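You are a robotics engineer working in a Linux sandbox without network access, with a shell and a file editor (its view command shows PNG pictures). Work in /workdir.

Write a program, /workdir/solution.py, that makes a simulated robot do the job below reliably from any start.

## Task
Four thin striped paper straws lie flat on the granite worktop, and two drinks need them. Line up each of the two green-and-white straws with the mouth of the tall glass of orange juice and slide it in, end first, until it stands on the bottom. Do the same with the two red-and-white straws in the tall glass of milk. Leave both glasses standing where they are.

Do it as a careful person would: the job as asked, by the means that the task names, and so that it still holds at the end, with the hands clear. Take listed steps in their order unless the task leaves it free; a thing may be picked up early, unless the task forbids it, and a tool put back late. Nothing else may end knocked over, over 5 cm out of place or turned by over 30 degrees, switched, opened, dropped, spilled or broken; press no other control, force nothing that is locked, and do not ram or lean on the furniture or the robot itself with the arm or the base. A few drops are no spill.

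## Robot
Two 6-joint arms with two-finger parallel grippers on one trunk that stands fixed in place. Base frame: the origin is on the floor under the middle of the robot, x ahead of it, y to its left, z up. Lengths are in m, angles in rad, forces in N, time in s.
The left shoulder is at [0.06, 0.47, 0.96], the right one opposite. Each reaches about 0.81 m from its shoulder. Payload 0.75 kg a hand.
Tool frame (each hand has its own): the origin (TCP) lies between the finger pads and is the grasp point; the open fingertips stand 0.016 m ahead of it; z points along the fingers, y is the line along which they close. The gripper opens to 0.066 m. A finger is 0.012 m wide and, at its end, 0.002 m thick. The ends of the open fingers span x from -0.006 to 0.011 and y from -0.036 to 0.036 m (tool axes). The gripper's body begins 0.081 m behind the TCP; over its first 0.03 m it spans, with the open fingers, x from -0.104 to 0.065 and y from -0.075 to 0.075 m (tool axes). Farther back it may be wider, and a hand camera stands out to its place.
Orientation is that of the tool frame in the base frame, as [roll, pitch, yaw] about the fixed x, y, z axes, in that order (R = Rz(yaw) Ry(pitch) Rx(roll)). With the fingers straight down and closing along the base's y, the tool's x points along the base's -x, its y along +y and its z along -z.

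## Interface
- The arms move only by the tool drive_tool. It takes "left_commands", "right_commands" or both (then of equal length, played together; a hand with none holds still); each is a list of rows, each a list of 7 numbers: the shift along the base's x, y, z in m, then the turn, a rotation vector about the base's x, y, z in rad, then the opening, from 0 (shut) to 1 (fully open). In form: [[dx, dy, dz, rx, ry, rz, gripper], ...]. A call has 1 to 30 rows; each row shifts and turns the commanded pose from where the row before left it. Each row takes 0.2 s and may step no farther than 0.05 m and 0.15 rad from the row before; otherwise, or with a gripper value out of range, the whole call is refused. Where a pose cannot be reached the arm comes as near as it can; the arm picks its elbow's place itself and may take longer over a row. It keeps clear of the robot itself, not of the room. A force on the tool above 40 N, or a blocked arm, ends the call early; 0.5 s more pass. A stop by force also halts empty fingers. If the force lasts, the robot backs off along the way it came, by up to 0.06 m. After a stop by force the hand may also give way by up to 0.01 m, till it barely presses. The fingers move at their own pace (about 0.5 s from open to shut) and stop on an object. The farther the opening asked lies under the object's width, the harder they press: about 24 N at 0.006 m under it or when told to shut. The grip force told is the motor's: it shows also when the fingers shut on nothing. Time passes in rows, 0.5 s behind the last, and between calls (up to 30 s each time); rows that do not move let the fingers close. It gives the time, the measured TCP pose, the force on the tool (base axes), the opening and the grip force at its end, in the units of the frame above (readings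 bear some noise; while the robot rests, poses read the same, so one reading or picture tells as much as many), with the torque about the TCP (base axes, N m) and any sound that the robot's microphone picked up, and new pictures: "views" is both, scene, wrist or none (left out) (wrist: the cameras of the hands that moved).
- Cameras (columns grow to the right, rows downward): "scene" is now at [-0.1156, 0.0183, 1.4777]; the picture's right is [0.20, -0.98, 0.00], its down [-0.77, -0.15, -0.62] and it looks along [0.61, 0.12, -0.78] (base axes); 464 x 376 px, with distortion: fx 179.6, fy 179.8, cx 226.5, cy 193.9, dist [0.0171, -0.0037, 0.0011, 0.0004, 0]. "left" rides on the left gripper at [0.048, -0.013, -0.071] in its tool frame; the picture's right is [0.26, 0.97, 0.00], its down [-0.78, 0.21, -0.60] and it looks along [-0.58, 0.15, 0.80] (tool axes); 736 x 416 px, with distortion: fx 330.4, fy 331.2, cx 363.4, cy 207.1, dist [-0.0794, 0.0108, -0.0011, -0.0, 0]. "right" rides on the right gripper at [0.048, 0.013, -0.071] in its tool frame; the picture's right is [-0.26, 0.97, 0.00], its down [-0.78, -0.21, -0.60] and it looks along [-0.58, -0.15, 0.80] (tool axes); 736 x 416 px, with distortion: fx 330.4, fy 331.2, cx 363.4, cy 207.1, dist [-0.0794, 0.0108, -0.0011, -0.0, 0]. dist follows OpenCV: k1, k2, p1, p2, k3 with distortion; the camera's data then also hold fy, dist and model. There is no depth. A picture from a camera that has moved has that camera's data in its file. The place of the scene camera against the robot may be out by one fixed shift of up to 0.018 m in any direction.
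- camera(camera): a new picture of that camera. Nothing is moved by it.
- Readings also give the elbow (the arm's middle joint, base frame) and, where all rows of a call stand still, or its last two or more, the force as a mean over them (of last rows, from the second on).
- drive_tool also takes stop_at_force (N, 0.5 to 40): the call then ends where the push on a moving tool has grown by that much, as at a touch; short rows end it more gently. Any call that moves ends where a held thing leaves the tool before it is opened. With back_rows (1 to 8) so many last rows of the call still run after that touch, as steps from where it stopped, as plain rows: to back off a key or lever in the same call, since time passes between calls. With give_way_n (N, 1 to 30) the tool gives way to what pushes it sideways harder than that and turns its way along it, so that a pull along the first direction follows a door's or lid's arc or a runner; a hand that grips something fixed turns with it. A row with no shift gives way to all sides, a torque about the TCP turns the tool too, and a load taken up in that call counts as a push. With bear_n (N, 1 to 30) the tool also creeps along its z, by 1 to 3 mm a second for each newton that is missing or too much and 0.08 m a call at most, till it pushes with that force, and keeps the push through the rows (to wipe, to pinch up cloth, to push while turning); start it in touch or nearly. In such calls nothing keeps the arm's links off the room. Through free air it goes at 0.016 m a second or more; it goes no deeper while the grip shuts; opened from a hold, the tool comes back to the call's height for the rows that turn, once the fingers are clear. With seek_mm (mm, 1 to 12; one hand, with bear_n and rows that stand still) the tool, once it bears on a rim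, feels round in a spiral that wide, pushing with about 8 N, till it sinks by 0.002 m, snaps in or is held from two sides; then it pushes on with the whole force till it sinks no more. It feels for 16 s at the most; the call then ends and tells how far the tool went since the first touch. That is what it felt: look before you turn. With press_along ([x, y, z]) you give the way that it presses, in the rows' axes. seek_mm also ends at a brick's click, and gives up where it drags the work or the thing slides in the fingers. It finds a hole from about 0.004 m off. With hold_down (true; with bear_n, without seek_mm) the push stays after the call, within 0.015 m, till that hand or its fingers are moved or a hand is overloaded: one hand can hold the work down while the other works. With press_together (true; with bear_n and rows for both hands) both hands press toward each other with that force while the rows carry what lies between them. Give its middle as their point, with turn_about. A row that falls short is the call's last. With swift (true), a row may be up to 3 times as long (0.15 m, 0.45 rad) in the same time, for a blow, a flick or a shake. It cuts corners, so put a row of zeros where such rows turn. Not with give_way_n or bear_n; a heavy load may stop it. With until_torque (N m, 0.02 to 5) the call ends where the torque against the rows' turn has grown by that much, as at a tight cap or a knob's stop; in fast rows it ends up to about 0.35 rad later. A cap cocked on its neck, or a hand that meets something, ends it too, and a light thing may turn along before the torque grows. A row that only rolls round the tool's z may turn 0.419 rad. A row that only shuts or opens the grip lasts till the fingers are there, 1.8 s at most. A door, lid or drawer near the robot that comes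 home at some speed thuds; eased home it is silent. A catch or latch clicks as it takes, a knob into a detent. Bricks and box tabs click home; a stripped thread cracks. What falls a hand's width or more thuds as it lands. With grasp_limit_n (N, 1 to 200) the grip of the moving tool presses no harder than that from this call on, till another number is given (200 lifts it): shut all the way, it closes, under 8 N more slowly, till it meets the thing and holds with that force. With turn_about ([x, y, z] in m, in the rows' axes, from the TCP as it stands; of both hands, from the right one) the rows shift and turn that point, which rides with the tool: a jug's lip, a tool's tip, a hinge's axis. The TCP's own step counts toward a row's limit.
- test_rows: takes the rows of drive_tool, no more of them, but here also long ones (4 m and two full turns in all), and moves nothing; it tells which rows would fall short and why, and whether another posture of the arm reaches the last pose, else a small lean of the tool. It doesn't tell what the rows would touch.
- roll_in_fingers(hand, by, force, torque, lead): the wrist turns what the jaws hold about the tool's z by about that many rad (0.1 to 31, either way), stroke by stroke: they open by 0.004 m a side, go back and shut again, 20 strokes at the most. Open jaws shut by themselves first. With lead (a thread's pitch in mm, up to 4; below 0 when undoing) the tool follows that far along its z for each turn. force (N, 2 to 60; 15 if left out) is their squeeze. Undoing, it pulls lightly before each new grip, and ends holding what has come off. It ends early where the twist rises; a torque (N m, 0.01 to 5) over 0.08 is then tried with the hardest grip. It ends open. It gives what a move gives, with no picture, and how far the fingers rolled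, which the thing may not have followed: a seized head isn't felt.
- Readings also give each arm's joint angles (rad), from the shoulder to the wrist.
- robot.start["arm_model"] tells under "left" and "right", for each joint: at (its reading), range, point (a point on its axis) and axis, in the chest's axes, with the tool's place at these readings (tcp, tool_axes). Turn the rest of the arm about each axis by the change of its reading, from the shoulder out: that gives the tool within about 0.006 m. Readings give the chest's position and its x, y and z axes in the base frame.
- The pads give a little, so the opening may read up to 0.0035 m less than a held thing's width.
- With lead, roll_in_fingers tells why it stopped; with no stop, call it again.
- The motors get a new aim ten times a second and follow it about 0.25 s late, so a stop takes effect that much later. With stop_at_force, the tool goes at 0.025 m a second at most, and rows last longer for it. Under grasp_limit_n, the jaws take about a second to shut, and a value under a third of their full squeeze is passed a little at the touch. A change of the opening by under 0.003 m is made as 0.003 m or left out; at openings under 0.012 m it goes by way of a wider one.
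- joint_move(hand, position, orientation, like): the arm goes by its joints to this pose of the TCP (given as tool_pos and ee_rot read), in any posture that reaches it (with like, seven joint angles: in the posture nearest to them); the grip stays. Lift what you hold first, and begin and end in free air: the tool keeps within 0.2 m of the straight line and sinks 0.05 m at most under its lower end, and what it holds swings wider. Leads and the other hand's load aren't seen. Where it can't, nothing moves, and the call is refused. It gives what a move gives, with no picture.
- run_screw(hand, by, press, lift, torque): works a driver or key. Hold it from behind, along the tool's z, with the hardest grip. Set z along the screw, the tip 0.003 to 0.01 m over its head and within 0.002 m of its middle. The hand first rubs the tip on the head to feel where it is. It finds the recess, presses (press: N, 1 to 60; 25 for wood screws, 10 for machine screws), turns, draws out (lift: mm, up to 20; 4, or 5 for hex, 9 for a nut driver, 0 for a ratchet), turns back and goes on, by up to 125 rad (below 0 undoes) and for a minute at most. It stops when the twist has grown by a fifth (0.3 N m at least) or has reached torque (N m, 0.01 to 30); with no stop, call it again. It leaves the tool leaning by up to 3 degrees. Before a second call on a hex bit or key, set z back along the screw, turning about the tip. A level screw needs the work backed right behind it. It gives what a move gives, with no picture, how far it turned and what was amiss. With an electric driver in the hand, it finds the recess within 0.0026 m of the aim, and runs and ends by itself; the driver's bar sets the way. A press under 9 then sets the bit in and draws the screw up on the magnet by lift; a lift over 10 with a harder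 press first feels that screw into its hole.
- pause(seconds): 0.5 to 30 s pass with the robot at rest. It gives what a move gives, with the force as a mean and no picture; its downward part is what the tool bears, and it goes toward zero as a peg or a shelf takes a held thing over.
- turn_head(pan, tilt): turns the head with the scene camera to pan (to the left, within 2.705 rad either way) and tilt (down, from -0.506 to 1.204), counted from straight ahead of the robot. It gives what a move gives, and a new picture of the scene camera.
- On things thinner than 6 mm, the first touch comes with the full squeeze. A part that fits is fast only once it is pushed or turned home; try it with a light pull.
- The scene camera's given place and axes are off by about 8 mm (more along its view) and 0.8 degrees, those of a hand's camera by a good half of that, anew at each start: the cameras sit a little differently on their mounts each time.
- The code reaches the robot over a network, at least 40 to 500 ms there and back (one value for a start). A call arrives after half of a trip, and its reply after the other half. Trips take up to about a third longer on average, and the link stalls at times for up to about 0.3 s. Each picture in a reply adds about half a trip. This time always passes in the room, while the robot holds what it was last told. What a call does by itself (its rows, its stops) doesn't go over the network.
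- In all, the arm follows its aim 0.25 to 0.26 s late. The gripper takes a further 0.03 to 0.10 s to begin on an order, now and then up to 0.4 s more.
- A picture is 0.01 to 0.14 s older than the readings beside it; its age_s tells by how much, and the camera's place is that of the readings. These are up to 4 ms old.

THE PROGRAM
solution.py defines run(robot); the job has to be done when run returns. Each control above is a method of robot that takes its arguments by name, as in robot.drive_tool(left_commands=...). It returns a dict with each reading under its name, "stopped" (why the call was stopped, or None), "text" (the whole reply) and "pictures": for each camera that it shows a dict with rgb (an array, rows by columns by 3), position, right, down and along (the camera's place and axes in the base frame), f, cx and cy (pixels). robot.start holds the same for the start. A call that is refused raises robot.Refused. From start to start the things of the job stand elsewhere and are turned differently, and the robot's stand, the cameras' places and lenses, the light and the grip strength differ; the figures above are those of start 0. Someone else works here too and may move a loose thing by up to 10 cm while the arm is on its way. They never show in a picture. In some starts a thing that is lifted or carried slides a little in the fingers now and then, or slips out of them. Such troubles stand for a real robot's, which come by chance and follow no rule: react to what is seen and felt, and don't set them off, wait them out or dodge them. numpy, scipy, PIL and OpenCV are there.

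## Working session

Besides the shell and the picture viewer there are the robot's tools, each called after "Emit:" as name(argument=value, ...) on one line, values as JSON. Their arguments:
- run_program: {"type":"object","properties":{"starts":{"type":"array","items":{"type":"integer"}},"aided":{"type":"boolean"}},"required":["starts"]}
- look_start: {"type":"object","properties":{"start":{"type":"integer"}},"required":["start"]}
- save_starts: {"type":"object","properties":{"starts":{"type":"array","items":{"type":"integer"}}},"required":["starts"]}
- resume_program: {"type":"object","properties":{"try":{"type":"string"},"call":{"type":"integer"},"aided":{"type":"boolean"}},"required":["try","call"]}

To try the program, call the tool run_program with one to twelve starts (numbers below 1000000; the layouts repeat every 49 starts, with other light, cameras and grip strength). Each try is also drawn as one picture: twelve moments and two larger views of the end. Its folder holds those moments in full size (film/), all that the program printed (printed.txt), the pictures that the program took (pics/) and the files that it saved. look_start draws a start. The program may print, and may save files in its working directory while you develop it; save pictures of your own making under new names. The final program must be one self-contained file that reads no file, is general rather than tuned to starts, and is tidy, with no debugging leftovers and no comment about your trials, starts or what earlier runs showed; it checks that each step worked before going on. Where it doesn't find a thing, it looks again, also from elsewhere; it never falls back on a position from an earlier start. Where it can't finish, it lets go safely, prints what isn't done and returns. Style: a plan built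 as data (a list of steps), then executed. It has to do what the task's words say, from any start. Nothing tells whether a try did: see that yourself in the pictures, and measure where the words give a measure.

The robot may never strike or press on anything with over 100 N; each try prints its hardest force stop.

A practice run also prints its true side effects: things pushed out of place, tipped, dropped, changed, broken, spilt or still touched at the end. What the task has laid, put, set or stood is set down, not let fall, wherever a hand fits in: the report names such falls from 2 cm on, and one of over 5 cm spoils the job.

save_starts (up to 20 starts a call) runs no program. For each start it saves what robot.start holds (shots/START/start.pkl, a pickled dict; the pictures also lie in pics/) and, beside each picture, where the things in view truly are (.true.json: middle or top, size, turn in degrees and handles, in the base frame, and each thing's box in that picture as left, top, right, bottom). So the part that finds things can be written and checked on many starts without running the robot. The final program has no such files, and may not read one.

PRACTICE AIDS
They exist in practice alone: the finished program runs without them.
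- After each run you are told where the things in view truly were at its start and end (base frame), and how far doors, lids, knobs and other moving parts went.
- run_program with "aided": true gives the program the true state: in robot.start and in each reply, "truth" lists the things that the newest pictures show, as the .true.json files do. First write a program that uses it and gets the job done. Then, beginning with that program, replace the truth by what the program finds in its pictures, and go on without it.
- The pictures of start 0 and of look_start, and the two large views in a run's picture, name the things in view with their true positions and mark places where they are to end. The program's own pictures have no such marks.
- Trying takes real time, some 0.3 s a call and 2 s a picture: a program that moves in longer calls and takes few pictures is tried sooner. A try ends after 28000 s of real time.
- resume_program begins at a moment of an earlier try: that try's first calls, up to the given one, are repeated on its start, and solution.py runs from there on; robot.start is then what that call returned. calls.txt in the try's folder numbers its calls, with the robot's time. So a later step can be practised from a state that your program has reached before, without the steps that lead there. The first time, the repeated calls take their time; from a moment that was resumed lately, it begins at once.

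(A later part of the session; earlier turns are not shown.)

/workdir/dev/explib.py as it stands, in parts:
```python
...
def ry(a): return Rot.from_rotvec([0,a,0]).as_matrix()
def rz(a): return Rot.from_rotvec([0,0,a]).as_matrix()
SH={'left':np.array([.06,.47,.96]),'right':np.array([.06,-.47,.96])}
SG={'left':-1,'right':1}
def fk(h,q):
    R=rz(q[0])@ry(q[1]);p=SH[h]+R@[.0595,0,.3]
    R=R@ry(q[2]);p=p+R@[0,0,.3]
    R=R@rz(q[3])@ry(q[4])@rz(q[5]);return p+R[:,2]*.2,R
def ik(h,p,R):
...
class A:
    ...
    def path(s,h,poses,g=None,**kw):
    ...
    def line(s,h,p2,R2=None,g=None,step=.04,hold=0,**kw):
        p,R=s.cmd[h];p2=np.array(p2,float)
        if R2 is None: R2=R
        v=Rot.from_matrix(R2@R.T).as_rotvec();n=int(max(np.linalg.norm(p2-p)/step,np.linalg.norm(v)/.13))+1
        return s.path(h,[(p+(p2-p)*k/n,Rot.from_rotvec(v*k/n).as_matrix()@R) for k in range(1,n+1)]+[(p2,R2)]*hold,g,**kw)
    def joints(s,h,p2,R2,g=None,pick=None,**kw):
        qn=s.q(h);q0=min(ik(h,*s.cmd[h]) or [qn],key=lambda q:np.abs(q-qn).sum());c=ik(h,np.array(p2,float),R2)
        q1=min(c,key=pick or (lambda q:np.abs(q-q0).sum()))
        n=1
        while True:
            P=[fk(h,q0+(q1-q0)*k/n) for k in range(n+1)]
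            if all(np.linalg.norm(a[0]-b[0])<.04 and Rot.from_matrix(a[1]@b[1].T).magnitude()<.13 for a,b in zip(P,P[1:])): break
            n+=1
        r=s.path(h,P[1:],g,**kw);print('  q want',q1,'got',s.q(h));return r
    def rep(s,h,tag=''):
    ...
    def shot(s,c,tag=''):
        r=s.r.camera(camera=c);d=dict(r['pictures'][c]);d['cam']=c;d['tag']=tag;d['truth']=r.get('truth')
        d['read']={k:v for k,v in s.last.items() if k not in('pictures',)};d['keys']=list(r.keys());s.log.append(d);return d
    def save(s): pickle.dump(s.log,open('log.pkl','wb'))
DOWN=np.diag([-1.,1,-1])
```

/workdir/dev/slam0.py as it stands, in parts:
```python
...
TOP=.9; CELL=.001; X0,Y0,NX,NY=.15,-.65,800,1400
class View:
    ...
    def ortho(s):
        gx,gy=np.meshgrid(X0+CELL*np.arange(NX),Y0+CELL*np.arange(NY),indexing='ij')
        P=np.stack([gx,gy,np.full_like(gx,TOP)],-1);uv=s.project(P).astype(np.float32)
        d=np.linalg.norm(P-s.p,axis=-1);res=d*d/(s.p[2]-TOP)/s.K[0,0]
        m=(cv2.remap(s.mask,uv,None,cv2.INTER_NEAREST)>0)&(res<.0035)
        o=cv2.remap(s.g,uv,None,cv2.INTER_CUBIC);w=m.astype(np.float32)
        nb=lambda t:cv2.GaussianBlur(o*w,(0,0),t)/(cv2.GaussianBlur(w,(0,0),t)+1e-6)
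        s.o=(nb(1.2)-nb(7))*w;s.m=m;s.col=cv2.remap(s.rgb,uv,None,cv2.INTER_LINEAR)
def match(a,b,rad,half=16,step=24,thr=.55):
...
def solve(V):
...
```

View /tmp/m.png

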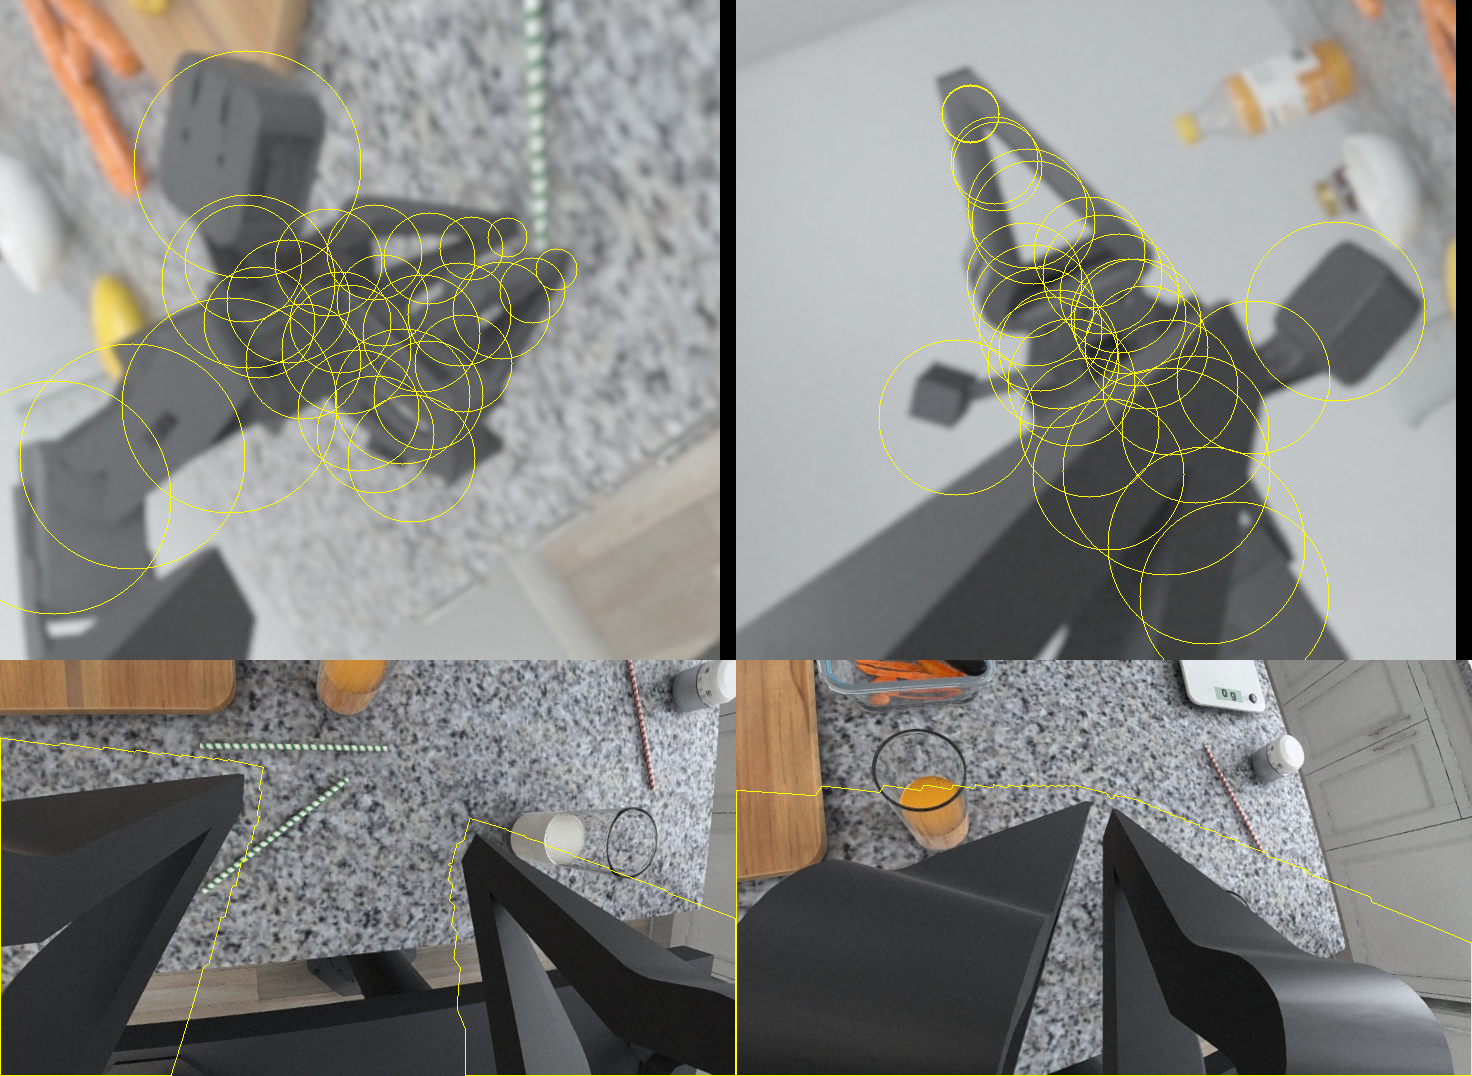

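```bash
cd /workdir; cat > dev/t2.py <<'E'
import sys;sys.path.insert(0,'dev');sys.path.insert(0,'.')
from explib import *
SURVEY=[(0.27,0.33,1.19,0.0,0.55),(0.36,0.15,1.17,0.15,-0.1),(0.46,0.30,1.22,0.65,-2.7),(0.50,0.10,1.24,0.85,-2.4),(0.42,0.14,1.2,0.4,1.7)]
def pose(h,x,y,z,tilt,spin):
    k=-SG[h];p=np.array([x,y*k,z]);az=np.arctan2(*(p-SH[h])[1::-1]);return p,rz(az)@ry(-tilt)@rz(spin*k)@DOWN
if __name__=='__main__':
  gx,gy=np.meshgrid(np.arange(.2,.85,.025),np.arange(-.55,.56,.025),indexing='ij');P=np.stack([gx,gy,0*gx+.9],-1);cnt=np.zeros(gx.shape,int)
  for h in SH:
    k=-SG[h];o=np.array([.048,-.013*k,-.071]);C=np.array([[.26*k,.97,0],[-.78,.21*k,-.6],[-.58,.15*k,.8]]).T
    for s in SURVEY:
        p,R=pose(h,*s);print(ik(h,p,R))
        d=(P-p)@R-o;n=np.linalg.norm(d,axis=-1);d/=n[...,None];c=d@C
        vis=(c[...,2]>0)&(np.abs(c[...,0]/c[...,2])<1.15)&(np.abs(c[...,1]/c[...,2])<.63)&(n*n/((p+R@o)[2]-.9)/330<.0028)
        for t in np.arange(.01,.125,.004):
            q=o+t*d;b=.018-q[...,2];y=np.abs(q[...,1])-.033
            vis&=~((b>0)&(np.abs(q[...,0]-.002)<.009+.27*b)&(y>-.002+.05*b)&(y<.006+.4*b))
        cnt+=vis
  for i in range(cnt.shape[0]-1,-1,-1): print('%.3f'%gx[i,0],''.join(str(c) for c in cnt[i,::-1]))
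E
python3 dev/t2.py
```

```text
[array([-0.588 , -0.2626,  1.4042,  0.    ,  2.    , -0.55  ])]
[array([-0.8176,  0.286 ,  0.8116,  0.    ,  1.894 ,  0.1   ])]
[array([-0.4019, -0.0753,  1.2506,  0.    ,  1.3163,  2.7   ])]
[array([-0.6992,  0.39  ,  0.6295, -0.    ,  1.2721,  2.4   ])]
[array([-0.7419,  0.3483,  0.6499,  0.    ,  1.7434, -1.7   ])]
[array([ 0.588 , -0.2626,  1.4042,  0.    ,  2.    ,  0.55  ])]
[array([ 0.8176,  0.286 ,  0.8116, -0.    ,  1.894 , -0.1   ])]
[array([ 0.4019, -0.0753,  1.2506, -0.    ,  1.3163, -2.7   ])]
[array([ 0.6992,  0.39  ,  0.6295,  0.    ,  1.2721, -2.4   ])]
[array([ 0.7419,  0.3483,  0.6499, -0.    ,  1.7434,  1.7   ])]
0.825 000000000000000000000101000000000000000000000
0.800 000000000001100100002222200001001100000000000
0.775 000000000111111111102222201111111111000000000
0.750 000000011111222111114343411111222111110000000
0.725 000000112222232212234666432212232222211000000
0.700 000001122222332332246888642233233222221100000
0.675 000011122222444334447787744433444222221110000
0.650 000122233345555444577787775444555543332221000
0.625 001222244445566545577787775545665544442222100
0.600 112233344445566556776646677655665544443332211
0.575 113333344445566455666646666554665544443333311
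0.550 033333334455555555666646666555555554433333330
0.525 033333222355555555555464555555555553222333330
0.500 122222222245555555555444555555555542222222221
0.475 012122122244555555555444555555555442221221210
0.450 000111111133444445554545455544444331111111000
0.425 000111111123334444454545454444433321111111000
0.400 000111111123333344434787434443333321111111000
0.375 111111111223433345545787545543334322111111111
0.350 111111111224444444545888545444444422111111111
0.325 111111111223444444347787743444444322111111111
0.300 111111111233444444345666543444444332111111111
0.275 111111112333343334345565543433343333211111111
0.250 111111113222233343445545544343332222311111111
0.225 111110002222223443333444333344322222200011111
0.200 100000001111112333322222223333211111100000001
```

```bash
cd /workdir; cat dev/explib.py > solution.py; cat >> solution.py <<'E'
SURVEY=[(0.27,0.38,1.19,0.05,0.35),(0.36,0.15,1.17,0.15,-0.1),(0.45,0.36,1.22,0.65,-2.7),(0.50,0.10,1.24,0.85,-2.4),(0.42,0.14,1.2,0.4,1.7)]
def pose(h,x,y,z,tilt,spin,off=0):
    k=-SG[h];p=np.array([x,y*k,z]);az=np.arctan2(*(p-SH[h])[1::-1])+off*k;return p,rz(az)@ry(-tilt)@rz(spin*k)@DOWN
MORE=[(0.33,0.3,1.0,0,0.3),(0.33,0.3,1.0,0,-1.5),(0.33,0.3,1.0,0,1.5),(0.4,0.25,1.2,0.3,0.),
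      (0.45,0.15,1.25,1.57,3.14,.4),(0.52,0.05,1.25,1.57,3.14,.3),(0.52,0.05,1.19,1.2,3.14,.3),(0.45,0.15,1.25,0.6,0,0),(0.45,0.15,1.25,1.57,3.14,-.4),(0.52,0.05,1.25,1.57,3.14,-.3)]
def run(robot):
    a=A(robot)
    for h,k in (('left',1),('right',-1)):
        a.line(h,a.cmd[h][0]+[0,0,.05])
        a.joints(h,[.22,.5*k,1.2],DOWN)
    a.last=robot.turn_head(pan=0,tilt=.62);a.log.append(dict(a.last['pictures']['scene'],cam='scene',tag='clear',truth=a.last.get('truth')))
    for h,k in (('left',1),('right',-1)):
        for s in SURVEY:
            a.joints(h,*pose(h,*s));a.shot(h,'survey')
        a.joints(h,*pose(h,.33,.3,1.17,0,.3))
        for s in MORE:
            a.joints(h,*pose(h,*s));a.shot(h,'more')
        a.joints(h,[.22,.5*k,1.2],DOWN,g=1.)
    a.save()
E
sed -i "s/;print('  q want',q1,'got',s.q(h))//" solution.py
python3 -c "
from solution import *
for h in SH:
  for s in SURVEY+[(.33,.3,1.17,0,.3)]+MORE: print(s,ik(h,*pose(h,*s)))
  break
"
```

```text
(0.27, 0.38, 1.19, 0.05, 0.35) [array([-0.4049, -0.3687,  1.497 , -0.    ,  1.9633, -0.35  ])]
(0.36, 0.15, 1.17, 0.15, -0.1) [array([-0.8176,  0.286 ,  0.8116,  0.    ,  1.894 ,  0.1   ])]
(0.45, 0.36, 1.22, 0.65, -2.7) [array([-0.2749, -0.1747,  1.3577,  0.    ,  1.3086,  2.7   ])]
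(0.5, 0.1, 1.24, 0.85, -2.4) [array([-0.6992,  0.39  ,  0.6295, -0.    ,  1.2721,  2.4   ])]
(0.42, 0.14, 1.2, 0.4, 1.7) [array([-0.7419,  0.3483,  0.6499,  0.    ,  1.7434, -1.7   ])]
(0.33, 0.3, 1.17, 0, 0.3) [array([-0.5619, -0.0691,  1.2766,  0.    ,  1.9341, -0.3   ])]
(0.33, 0.3, 1.0, 0, 0.3) [array([-0.5619, -0.1103,  1.8985,  0.    ,  1.3533, -0.3   ])]
(0.33, 0.3, 1.0, 0, -1.5) [array([-0.5619, -0.1103,  1.8985,  0.    ,  1.3533,  1.5   ])]
(0.33, 0.3, 1.0, 0, 1.5) [array([-0.5619, -0.1103,  1.8985,  0.    ,  1.3533, -1.5   ])]
(0.4, 0.25, 1.2, 0.3, 0.0) [array([-0.5743,  0.0626,  1.04  ,  0.    ,  1.739 , -0.    ])]
(0.45, 0.15, 1.25, 1.57, 3.14, 0.4) [array([-0.9257, -0.0977,  1.7159,  1.6332,  0.64  ,  1.494 ])]
(0.52, 0.05, 1.25, 1.57, 3.14, 0.3) [array([-0.876 ,  0.2661,  1.2501,  1.4524,  0.4393,  1.7027])]
(0.52, 0.05, 1.19, 1.2, 3.14, 0.3) [array([-0.8632,  0.3183,  1.1316,  0.6917,  0.6436,  2.3962])]
(0.45, 0.15, 1.25, 0.6, 0, 0) [array([-0.6871,  0.381 ,  0.4658,  0.    ,  1.6948, -0.    ])]
(0.45, 0.15, 1.25, 1.57, 3.14, -0.4) [array([-0.4486, -0.0977,  1.7159, -1.6332,  0.64  , -1.4908])]
(0.52, 0.05, 1.25, 1.57, 3.14, -0.3) [array([-0.604 ,  0.2661,  1.2501, -1.4524,  0.4393, -1.6995])]
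```

Emit:
run_program(starts=[1,8,15,21,27,42], aided=true)

```text
start 1: the program ran to its end; ended at 150 s after 71 calls; force stops 0; side effects: none; picture: runs/010_start1/film.png
truly, at the start (base frame, m): paper straw middle [0.381, 0.133, 0.903], turned 173.0 degrees; glass top [0.554, 0.013, 0.914], turned -47.0 degrees; paper straw middle [0.327, 0.049, 0.903], turned -20.0 degrees; paper straw middle [0.374, -0.251, 0.903], turned -94.0 degrees; glass top [0.421, -0.053, 0.914], turned 67.0 degrees; paper straw middle [0.601, -0.175, 0.903], turned 84.0 degrees; tall glass middle [0.421, -0.053, 0.975], turned 67.0 degrees; tall glass middle [0.554, 0.013, 0.975], turned -47.0 degrees; top island storage unit drawer middle [0.502, -0.17, 0.78], slid to 0.0 (shut 0.0, open 0.475); dial middle [0.61, -0.38, 0.948], turned to 0.0 degrees (shut 0.0, open 355.0); kitchen timer middle [0.61, -0.38, 0.917], turned -80.0 degrees
truly, at the end (base frame, m): paper straw middle [0.381, 0.133, 0.903], turned 173.0 degrees; glass top [0.554, 0.013, 0.914], turned -47.0 degrees; paper straw middle [0.327, 0.049, 0.903], turned -20.0 degrees; paper straw middle [0.374, -0.251, 0.903], turned -94.0 degrees; glass top [0.421, -0.053, 0.914], turned 67.0 degrees; paper straw middle [0.601, -0.175, 0.903], turned 84.0 degrees
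truly, parts that move: top island storage unit drawer slides from 0 (shut) to 475 (open) mm: 0 at the start, 0 to 0 on the way, 0 at the end; dial turns from 0 (shut) to 355 (open) degrees: 0 at the start, 0 to 0 on the way, 0 at the end; peeler swivel turns from -30 (shut) to 30 (open) degrees: 18.7 at the start, 18.7 to 18.7 on the way, 18.7 at the end; kitchen scale tare button slides from 0 (shut) to 2 (open) mm: -0 at the start, -0 to -0 on the way, -0 at the end; second island storage unit drawer slides from 0 (shut) to 475 (open) mm: 0 at the start, 0 to 0 on the way, 0 at the end

start 8: the program ran to its end; ended at 142 s after 71 calls; force stops 0; side effects: none; picture: runs/010_start8/film.png
truly, at the start (base frame, m): paper straw middle [0.508, 0.178, 0.903], turned -98.0 degrees; glass top [0.619, 0.117, 0.914], turned -104.0 degrees; paper straw middle [0.402, 0.104, 0.903], turned -122.0 degrees; paper straw middle [0.537, -0.185, 0.903], turned 66.0 degrees; glass top [0.513, -0.029, 0.914], turned 175.0 degrees; paper straw middle [0.633, -0.127, 0.903], turned -76.0 degrees; tall glass middle [0.513, -0.029, 0.975], turned 175.0 degrees; tall glass middle [0.619, 0.117, 0.975], turned -104.0 degrees; top island storage unit drawer middle [0.502, -0.12, 0.78], slid to 0.0 (shut 0.0, open 0.475); dial middle [0.61, -0.33, 0.948], turned to 0.0 degrees (shut 0.0, open 355.0)
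truly, at the end (base frame, m): paper straw middle [0.508, 0.178, 0.903], turned -98.0 degrees; glass top [0.619, 0.117, 0.914], turned -104.0 degrees; paper straw middle [0.402, 0.104, 0.903], turned -122.0 degrees; paper straw middle [0.537, -0.185, 0.903], turned 66.0 degrees; glass top [0.513, -0.029, 0.914], turned 175.0 degrees; paper straw middle [0.633, -0.127, 0.903], turned -76.0 degrees
truly, parts that move: top island storage unit drawer slides from 0 (shut) to 475 (open) mm: 0 at the start, 0 to 0 on the way, 0 at the end; dial turns from 0 (shut) to 355 (open) degrees: 0 at the start, 0 to 0 on the way, 0 at the end; peeler swivel turns from -30 (shut) to 30 (open) degrees: 18.7 at the start, 18.7 to 18.7 on the way, 18.7 at the end; kitchen scale tare button slides from 0 (shut) to 2 (open) mm: -0 at the start, -0 to -0 on the way, -0 at the end; second island storage unit drawer slides from 0 (shut) to 475 (open) mm: 0 at the start, 0 to 0 on the way, 0 at the end

start 15: the program ran to its end; ended at 154 s after 71 calls; force stops 0; side effects: none; picture: runs/010_start15/film.png
truly, at the start (base frame, m): paper straw middle [0.566, 0.113, 0.903], turned -8.0 degrees; glass top [0.485, -0.009, 0.914], turned 16.0 degrees; paper straw middle [0.347, 0.211, 0.903], turned -88.0 degrees; paper straw middle [0.344, -0.083, 0.903], turned 152.0 degrees; glass top [0.664, -0.133, 0.914], turned 168.0 degrees; paper straw middle [0.556, -0.251, 0.903], turned 7.0 degrees; tall glass middle [0.485, -0.009, 0.975], turned 16.0 degrees; top island storage unit drawer middle [0.502, -0.17, 0.78], slid to 0.0 (shut 0.0, open 0.475); tall glass middle [0.664, -0.133, 0.975], turned 168.0 degrees; dial middle [0.61, -0.38, 0.948], turned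 to 0.0 degrees (shut 0.0, open 355.0); kitchen timer middle [0.61, -0.38, 0.917], turned -80.0 degrees; top island utensil unit drawer middle [0.502, 0.93, 0.78], slid to 0.0 (shut 0.0, open 0.475); mango middle [0.679, 0.952, 0.926], turned -21.0 degrees; carrot middle [0.769, 0.666, 0.914], turned 164.0 degrees
truly, at the end (base frame, m): paper straw middle [0.566, 0.113, 0.903], turned -8.0 degrees; glass top [0.485, -0.009, 0.914], turned 16.0 degrees; paper straw middle [0.347, 0.211, 0.903], turned -88.0 degrees; paper straw middle [0.344, -0.083, 0.903], turned 152.0 degrees; glass top [0.664, -0.133, 0.914], turned 168.0 degrees; paper straw middle [0.556, -0.251, 0.903], turned 7.0 degrees
truly, parts that move: top island storage unit drawer slides from 0 (shut) to 475 (open) mm: 0 at the start, 0 to 0 on the way, 0 at the end; dial turns from 0 (shut) to 355 (open) degrees: 0 at the start, 0 to 0 on the way, 0 at the end; top island utensil unit drawer slides from 0 (shut) to 475 (open) mm: 0 at the start, 0 to 0 on the way, 0 at the end; peeler swivel turns from -30 (shut) to 30 (open) degrees: 18.7 at the start, 18.7 to 18.7 on the way, 18.7 at the end; kitchen scale tare button slides from 0 (shut) to 2 (open) mm: -0 at the start, -0 to -0 on the way, -0 at the end; second island storage unit drawer slides from 0 (shut) to 475 (open) mm: 0 at the start, 0 to 0 on the way, 0 at the end

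start 21: the program ran to its end; ended at 136 s after 71 calls; force stops 0; side effects: none; picture: runs/010_start21/film.png
truly, at the start (base frame, m): paper straw middle [0.514, 0.031, 0.903], turned 4.0 degrees; glass top [0.636, -0.097, 0.914], turned -30.0 degrees; paper straw middle [0.325, 0.118, 0.903], turned 76.0 degrees; paper straw middle [0.347, -0.122, 0.903], turned 88.0 degrees; glass top [0.434, -0.08, 0.914], turned -132.0 degrees; paper straw middle [0.583, -0.308, 0.903], turned -170.0 degrees; tall glass middle [0.434, -0.08, 0.975], turned -132.0 degrees; tall glass middle [0.636, -0.097, 0.975], turned -30.0 degrees; top island storage unit drawer middle [0.502, -0.22, 0.78], slid to 0.0 (shut 0.0, open 0.475); dial middle [0.61, -0.43, 0.948], turned to 0.0 degrees (shut 0.0, open 355.0); kitchen timer middle [0.61, -0.43, 0.917], turned -80.0 degrees
truly, at the end (base frame, m): paper straw middle [0.514, 0.031, 0.903], turned 4.0 degrees; glass top [0.636, -0.097, 0.914], turned -30.0 degrees; paper straw middle [0.325, 0.118, 0.903], turned 76.0 degrees; paper straw middle [0.347, -0.122, 0.903], turned 88.0 degrees; glass top [0.434, -0.08, 0.914], turned -132.0 degrees; paper straw middle [0.583, -0.308, 0.903], turned -170.0 degrees
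truly, parts that move: top island storage unit drawer slides from 0 (shut) to 475 (open) mm: 0 at the start, 0 to 0 on the way, 0 at the end; dial turns from 0 (shut) to 355 (open) degrees: 0 at the start, 0 to 0 on the way, 0 at the end; peeler swivel turns from -30 (shut) to 30 (open) degrees: 18.7 at the start, 18.7 to 18.7 on the way, 18.7 at the end; kitchen scale tare button slides from 0 (shut) to 2 (open) mm: -0 at the start, -0 to -0 on the way, -0 at the end; second island storage unit drawer slides from 0 (shut) to 475 (open) mm: 0 at the start, 0 to 0 on the way, 0 at the end

start 27: the program ran to its end; ended at 160 s after 71 calls; force stops 0; side effects: none; picture: runs/010_start27/film.png
truly, at the start (base frame, m): paper straw middle [0.532, 0.154, 0.903], turned -176.0 degrees; glass top [0.469, 0.094, 0.914], turned -169.0 degrees; paper straw middle [0.323, 0.222, 0.903], turned 111.0 degrees; paper straw middle [0.293, -0.123, 0.903], turned 102.0 degrees; glass top [0.512, 0.003, 0.914], turned -170.0 degrees; paper straw middle [0.432, -0.281, 0.903], turned 94.0 degrees; tall glass middle [0.469, 0.094, 0.975], turned -169.0 degrees; tall glass middle [0.512, 0.003, 0.975], turned -170.0 degrees; top island storage unit drawer middle [0.502, -0.12, 0.78], slid to 0.0 (shut 0.0, open 0.475); dial middle [0.61, -0.33, 0.948], turned to 0.0 degrees (shut 0.0, open 355.0)
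truly, at the end (base frame, m): paper straw middle [0.532, 0.154, 0.903], turned -176.0 degrees; glass top [0.469, 0.094, 0.914], turned -169.0 degrees; paper straw middle [0.323, 0.222, 0.903], turned 111.0 degrees; paper straw middle [0.293, -0.123, 0.903], turned 102.0 degrees; glass top [0.512, 0.003, 0.914], turned -170.0 degrees; paper straw middle [0.432, -0.281, 0.903], turned 94.0 degrees
truly, parts that move: top island storage unit drawer slides from 0 (shut) to 475 (open) mm: 0 at the start, 0 to 0 on the way, 0 at the end; dial turns from 0 (shut) to 355 (open) degrees: 0 at the start, 0 to 0 on the way, 0 at the end; kitchen scale tare button slides from 0 (shut) to 2 (open) mm: -0 at the start, -0 to -0 on the way, -0 at the end; second island storage unit drawer slides from 0 (shut) to 475 (open) mm: 0 at the start, 0 to 0 on the way, 0 at the end

start 42: the program ran to its end; ended at 140 s after 71 calls; force stops 0; side effects: none; picture: runs/010_start42/film.png
truly, at the start (base frame, m): paper straw middle [0.56, 0.241, 0.903], turned 174.0 degrees; glass top [0.577, 0.039, 0.914], turned -4.0 degrees; paper straw middle [0.362, 0.089, 0.903], turned -159.0 degrees; paper straw middle [0.465, -0.227, 0.903], turned -2.0 degrees; glass top [0.427, -0.12, 0.914], turned -119.0 degrees; paper straw middle [0.5, -0.18, 0.903], turned 0.0 degrees; tall glass middle [0.427, -0.12, 0.975], turned -119.0 degrees; tall glass middle [0.577, 0.039, 0.975], turned -4.0 degrees; banana peel middle [0.682, 0.484, 0.936], turned -90.0 degrees; top island storage unit drawer middle [0.502, -0.12, 0.78], slid to 0.0 (shut 0.0, open 0.475); top island utensil unit drawer middle [0.503, 0.98, 0.78], slid to 0.0 (shut 0.0, open 0.475);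 dial middle [0.61, -0.33, 0.948], turned to 0.0 degrees (shut 0.0, open 355.0); carrot middle [0.769, 0.716, 0.914], turned 164.0 degrees; carrot end middle [0.757, 0.678, 0.91], turned -93.0 degrees
truly, at the end (base frame, m): paper straw middle [0.56, 0.241, 0.903], turned 174.0 degrees; glass top [0.577, 0.039, 0.914], turned -4.0 degrees; paper straw middle [0.362, 0.089, 0.903], turned -159.0 degrees; paper straw middle [0.465, -0.227, 0.903], turned -2.0 degrees; glass top [0.427, -0.12, 0.914], turned -119.0 degrees; paper straw middle [0.5, -0.18, 0.903], turned 0.0 degrees
truly, parts that move: top island storage unit drawer slides from 0 (shut) to 475 (open) mm: 0 at the start, 0 to 0 on the way, 0 at the end; top island utensil unit drawer slides from 0 (shut) to 475 (open) mm: 0 at the start, 0 to 0 on the way, 0 at the end; dial turns from 0 (shut) to 355 (open) degrees: 0 at the start, 0 to 0 on the way, 0 at the end; peeler swivel turns from -30 (shut) to 30 (open) degrees: 18.7 at the start, 18.7 to 18.7 on the way, 18.7 at the end; kitchen scale tare button slides from 0 (shut) to 2 (open) mm: -0 at the start, -0 to -0 on the way, -0 at the end; second island storage unit drawer slides from 0 (shut) to 475 (open) mm: 0 at the start, 0 to 0 on the way, 0 at the end
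```

```bash
cd /workdir; ls -la --time-style=full-iso runs/*/log.pkl | cut -c30-; df -h /workdir | tail -1
```

```text
1473 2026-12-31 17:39:03.422511756 +0000 runs/005_start0/log.pkl
8066 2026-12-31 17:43:56.674525776 +0000 runs/007_start0/log.pkl
6817 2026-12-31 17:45:39.647158990 +0000 runs/008_start0/log.pkl
4295 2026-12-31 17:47:51.867758034 +0000 runs/009_start0/log.pkl
2062 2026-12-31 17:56:04.062560549 +0000 runs/010_start1/log.pkl
7788 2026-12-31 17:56:09.530560811 +0000 runs/010_start15/log.pkl
1642 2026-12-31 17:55:59.358560325 +0000 runs/010_start21/log.pkl
5328 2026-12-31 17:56:10.914560877 +0000 runs/010_start27/log.pkl
8732 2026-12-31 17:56:13.658561008 +0000 runs/010_start42/log.pkl
4728 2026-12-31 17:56:13.094560981 +0000 runs/010_start8/log.pkl
/dev/vda        252G  2.0G   80G   3% /
```

```bash
cd /workdir; cat > dev/t3.py <<'E'
import sys;sys.path.insert(0,'dev');sys.path.insert(0,'.')
import slam0
from slam0 import *
import explib as X
for s in sys.argv[1:]:
    L=pickle.load(open(f'runs/010_start{s}/log.pkl','rb'))[1:]
    idx=[i for i,d in enumerate(L) if d['tag']=='survey'];V=[View(d) for d in L]
    S=[V[i] for i in idx];solve(S)
    class M: pass
    m=M();acc=np.zeros((NX,NY),np.float32);w=np.zeros((NX,NY),np.float32)
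    for v in S: v.ortho();acc+=v.o;w+=v.m
    m.o=acc/np.maximum(w,1);m.m=w>0;m.cam=lambda P:P
    out=[]
    for i,v in enumerate(V):
        n=0
        for rad in (55,8,4):
            v.ortho();r=match(v,m,rad,step=16)
            if not r: n=0;break
            def f(x):
                d=r[0]@(Rot.from_rotvec(x[3:]).as_matrix()@v.R0).T;p=v.p0+x[:3]
                return np.r_[x/[.01,.01,.01,.06,.06,.06],((p+d*((TOP-p[2])/d[:,2:])-r[1])[:,:2]/.0007).ravel()]
            x=least_squares(f,np.zeros(6),loss='soft_l1',x_scale=.01).x;v.p=v.p0+x[:3];v.R=Rot.from_rotvec(x[3:]).as_matrix()@v.R0;n=len(r[0])
        d=L[i];out.append(dict(h=d['cam'],tag=d['tag'],n=n,p=v.p,R=v.R,p0=v.p0,R0=v.R0,read=d['read']))
        v.o=v.col=None
    print(s,[o['n'] for o in out]);pickle.dump(out,open(f'/tmp/cal{s}.pkl','wb'))
E
(python3 dev/t3.py 1 8 15 > /tmp/a.txt &  python3 dev/t3.py 21 27 42 > /tmp/b.txt; wait); cat /tmp/a.txt /tmp/b.txt | grep -v pairs
cat > dev/t4.py <<'E'
import sys;sys.path.insert(0,'dev');sys.path.insert(0,'.')
from explib import *
from scipy.optimize import least_squares
def qq(h,r):
    j=r[h+'_joint angles'];k=SG[h];return np.array([k*j[0],j[1],j[3],k*j[4],j[5],k*j[6]])
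def model(h,o,x):
    q=qq(h,o['read']);pt=np.array(o['read'][h+'_tool_pos']);Rt=Rot.from_euler('xyz',o['read'][h+'_ee_rot']).as_matrix()
    mp=(o['p0']-pt)@Rt;mR=Rt.T@o['R0'];p,R=fk(h,q+x[:6])
    return p+R@(mp+x[6:9])+x[12:15],R@Rot.from_rotvec(x[9:12]).as_matrix()@mR
for s in (1,8,15,21,27,42):
    O=pickle.load(open(f'/tmp/cal{s}.pkl','rb'))
    for h in SH:
        A=[o for o in O if o['h']==h and o['n']>=12]
        def res(x,B):
            r=[]
            for o in B:
                p,R=model(h,o,x);r.append(np.r_[(o['p']-p)*1e3,np.degrees(Rot.from_matrix(o['R']@R.T).as_rotvec())])
            return np.array(r)
        sg=np.r_[[.02,.02,.02,.05,.05,.07],[.004]*3,[.008]*3,[.003]*3]
        for name,B in (('surv',[o for o in A if o['tag']=='survey']),('all',A)):
            x=least_squares(lambda x:np.r_[x/sg,(res(x,B)/[1.5,1.5,1.5,.4,.4,.4]).ravel()],np.zeros(15),x_scale=.01).x
            r=res(x,A);print(s,h[0],name,len(A),np.degrees(x[:6]).round(1),(x[6:9]*1e3).round(0),np.degrees(x[9:12]).round(1),(x[12:]*1e3).round(0),'max',np.abs(r).max(0).round(1))
        if s==15: print(r.round(1))
E
python3 dev/t4.py
```

```text
rms 0.5651458144956177 2226
rms 0.3076376350732474 2412
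rms 0.30417779844797876 2374
1 [605, 418, 630, 671, 617, 192, 132, 227, 332, 368, 374, 402, 283, 391, 441, 543, 522, 680, 644, 677, 232, 171, 102, 526, 389, 300, 379, 270, 398, 357]
rms 0.48925481812992044 2478
rms 0.32900843012806913 2510
rms 0.3085929444671661 2528
8 [664, 539, 582, 673, 596, 236, 157, 236, 390, 360, 340, 406, 268, 421, 377, 457, 492, 641, 757, 613, 215, 145, 67, 518, 382, 311, 339, 240, 383, 297]
rms 0.6287710680675644 2402
rms 0.36016014801561375 2472
rms 0.33438494044040834 2530
15 [610, 509, 612, 692, 619, 231, 166, 246, 419, 388, 360, 409, 263, 438, 416, 577, 552, 618, 696, 641, 252, 149, 121, 589, 406, 364, 414, 301, 467, 371]
rms 0.4136138317350992 2286
rms 0.30785202687725494 2570
rms 0.3065351259784301 2498
21 [643, 489, 626, 687, 566, 204, 170, 263, 410, 339, 323, 435, 248, 412, 386, 631, 622, 661, 650, 667, 301, 189, 174, 554, 370, 262, 425, 246, 402, 299]
rms 0.6069372427863607 2432
rms 0.2736977574735895 2514
rms 0.24471884005172792 2532
27 [681, 539, 685, 765, 641, 244, 172, 240, 446, 423, 396, 410, 321, 442, 416, 448, 494, 741, 753, 584, 221, 170, 78, 488, 467, 415, 376, 282, 454, 398]
rms 2.585043918328023 2350
rms 0.34358855348616185 2528
rms 0.34132226356434403 2588
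42 [708, 531, 640, 616, 680, 247, 154, 235, 427, 405, 347, 431, 310, 330, 326, 454, 509, 635, 751, 597, 210, 134, 61, 531, 409, 344, 411, 288, 414, 356]
1 l surv 15 [ 0.2  0.1  0.2 -0.6 -0.2 -1.6] [-4.  0.  4.] [-0.1 -0.3 -0. ] [0. 4. 1.] max [3.3 3.7 2.5 0.4 0.2 0.5]
1 l all 15 [ 0.  -0.2  0.3 -0.6 -0.  -1.8] [-5. -0.  7.] [-0.  -0.3 -0. ] [1. 4. 3.] max [1.3 1.9 1.8 0.1 0.2 0.2]
1 r surv 15 [-0.9 -0.3  0.3  2.7 -0.5 -3.3] [-2.  9.  2.] [ 0.  -0.3 -0.1] [-3. -3.  1.] max [3.2 2.1 2.  0.2 0.3 0.2]
1 r all 15 [-1.  -0.4  0.4  2.8 -0.5 -3.4] [-3.  9.  5.] [ 0.1 -0.3 -0.1] [-4. -3.  4.] max [1.4 2.5 1.3 0.1 0.2 0.2]
8 l surv 15 [ 0.5  0.1 -0.1 -1.2  1.3 -0.4] [ 1.  2. -2.] [-0.3 -0.3 -0. ] [ 4. -3. -0.] max [2.8 2.4 2.4 0.2 0.2 0.2]
8 l all 15 [ 0.4  0.2 -0.2 -1.1  1.4 -0.4] [ 2.  2. -5.] [-0.3 -0.4 -0. ] [ 5. -4. -3.] max [1.  2.3 1.4 0.2 0.2 0.2]
8 r surv 15 [ 0.8 -0.2 -0.  -2.5 -0.9 -2. ] [ 4. -1. -1.] [-0.1 -0.  -0. ] [-1.  1. -4.] max [1.6 2.2 1.8 0.2 0.2 0.2]
8 r all 15 [ 0.8 -0.2 -0.1 -2.5 -0.9 -2. ] [ 5. -1. -3.] [-0.  -0.1 -0. ] [-1.  1. -5.] max [1.3 2.3 1.4 0.2 0.2 0.2]
15 l surv 15 [ 0.4  0.2  0.2 -0.7  0.9  1.3] [-4.  0.  0.] [-0.4  0.3  0. ] [ 1.  2. -1.] max [1.8 1.4 1.1 0.3 0.2 0.4]
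15 l all 15 [ 0.4  0.2 -0.1 -0.8  1.1  1.2] [-4.  0.  1.] [-0.5  0.3  0. ] [ 1.  2. -1.] max [0.6 0.7 0.7 0.1 0.1 0.2]
[[ 0.4  0.1 -0.4  0.1  0.  -0.1]
 [-0.4  0.6  0.   0.1 -0.1  0.1]
 [-0.1 -0.2  0.  -0.1 -0.1 -0.1]
 [-0.  -0.1 -0.   0.1 -0.1 -0.1]
 [-0.4  0.  -0.5  0.1 -0.1 -0.1]
 [ 0.2 -0.1 -0.2 -0.1 -0.   0.1]
 [ 0.  -0.4  0.5  0.1 -0.1  0.1]
 [ 0.1  0.   0.1 -0.   0.1  0.2]
 [ 0.2  0.5 -0.2 -0.1  0.  -0. ]
 [ 0.6  0.7 -0.   0.  -0.1  0.1]
 [-0.2 -0.2  0.   0.  -0.   0. ]
 [-0.5 -0.5 -0.3  0.1 -0.  -0.1]
 [-0.6 -0.3  0.7  0.1 -0.  -0. ]
 [ 0.4 -0.1 -0.1 -0.1  0.1 -0.1]
 [ 0.6  0.5  0.1  0.1  0.1 -0. ]]
15 r surv 15 [-0.8 -0.1  0.   2.7  1.1 -2.5] [ 1. -0. -2.] [-0.  -0.3 -0. ] [ 1. -1.  1.] max [1.1 1.2 0.9 0.1 0.2 0.2]
15 r all 15 [-0.8  0.1 -0.1  2.8  1.2 -2.6] [ 1. -0. -2.] [ 0.  -0.3 -0. ] [ 1. -1. -0.] max [0.7 0.6 0.7 0.1 0.1 0.1]
[[ 0.5 -0.1 -0.7  0.  -0.   0. ]
 [-0.1 -0.1  0.3  0.1 -0.1 -0. ]
 [-0.5 -0.3 -0.2 -0.   0.  -0.1]
 [ 0.7 -0.1 -0.4 -0.   0.   0.1]
 [-0.1 -0.3  0.5  0.1 -0.1 -0.1]
 [-0.2  0.2  0.1 -0.   0.   0.1]
 [ 0.3  0.3  0.4  0.   0.1  0.1]
 [-0.1  0.6  0.  -0.   0.   0. ]
 [-0.5  0.   0.   0.   0.   0.1]
 [ 0.1  0.4  0.2  0.   0.  -0. ]
 [-0.1 -0.2  0.1  0.   0.   0.1]
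 [-0.2 -0.  -0.7  0.1  0.  -0. ]
 [ 0.7 -0.4 -0.1 -0.   0.1 -0.1]
 [-0.1  0.3  0.3 -0.1 -0.1  0.1]
 [-0.  -0.5  0.  -0.   0.  -0. ]]
21 l surv 15 [ 0.7  0.1  0.4 -1.2  0.4  0.4] [-1.  2.  2.] [-0.1  0.2 -0. ] [-1. -1. -2.] max [2.8 1.6 2.7 0.2 0.3 0.7]
21 l all 15 [ 0.9  0.2 -0.2 -1.3  0.8  0.6] [-1.  2.  3.] [-0.1  0.1 -0. ] [-1. -2. -3.] max [0.9 1.  1.1 0.3 0.2 0.2]
21 r surv 15 [-0.5  0.1 -0.5  2.9 -0.9 -1.6] [ 3.  3. -3.] [-0.3 -0.1 -0. ] [-0. -3. -1.] max [2.9 3.1 3.5 0.5 0.5 0.6]
21 r all 15 [-0.6  0.3 -0.3  3.  -1.3 -1.8] [ 4.  3. -6.] [-0.3 -0.1 -0. ] [-1. -3. -2.] max [0.8 0.9 1.1 0.2 0.3 0.1]
27 l surv 15 [ 0.4 -0.  -0.1 -0.4 -0.6  1.4] [-1. -2.  0.] [0.3 0.1 0. ] [-3. -2.  1.] max [1.2 1.9 2.  0.3 0.1 0.4]
27 l all 15 [ 0.5 -0.   0.1 -0.5 -0.8  1.6] [-1. -1.  1.] [0.2 0.  0. ] [-4. -3.  3.] max [1.1 1.7 1.8 0.3 0.2 0.1]
27 r surv 15 [ 1.   0.  -0.1 -2.4 -2.8  1.4] [-3. -3.  3.] [-0.  -0.1  0. ] [-3. -3. -0.] max [2.3 2.8 1.8 0.1 0.1 0.2]
27 r all 15 [ 1.   0.1 -0.1 -2.3 -2.8  1.5] [-4. -4.  6.] [-0.  -0.1  0.1] [-4. -4.  2.] max [0.9 1.4 0.8 0.1 0.1 0.2]
42 l surv 15 [ 1.2 -0.1  0.4 -3.9  0.3  1.4] [ 1. -1. -2.] [0.2 0.5 0. ] [ 2.  1. -1.] max [1.9 2.  1.8 0.2 0.3 0.3]
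42 l all 15 [ 1.3  0.   0.1 -4.   0.5  1.5] [ 1. -1. -3.] [0.2 0.5 0. ] [ 2.  0. -3.] max [1.3 1.3 1.2 0.2 0.1 0.3]
42 r surv 15 [ 0.  -0.3  0.5 -0.1 -0.1 -4.4] [2. 3. 0.] [-0.  -0.2 -0.1] [-1. -2. -2.] max [1.4 1.7 2.1 0.4 0.2 0.3]
42 r all 15 [-0.1 -0.1  0.2 -0.1  0.1 -4.5] [ 2.  3. -0.] [ 0.  -0.2 -0.1] [-1. -1. -3.] max [1.1 1.  1.6 0.3 0.2 0.2]
```

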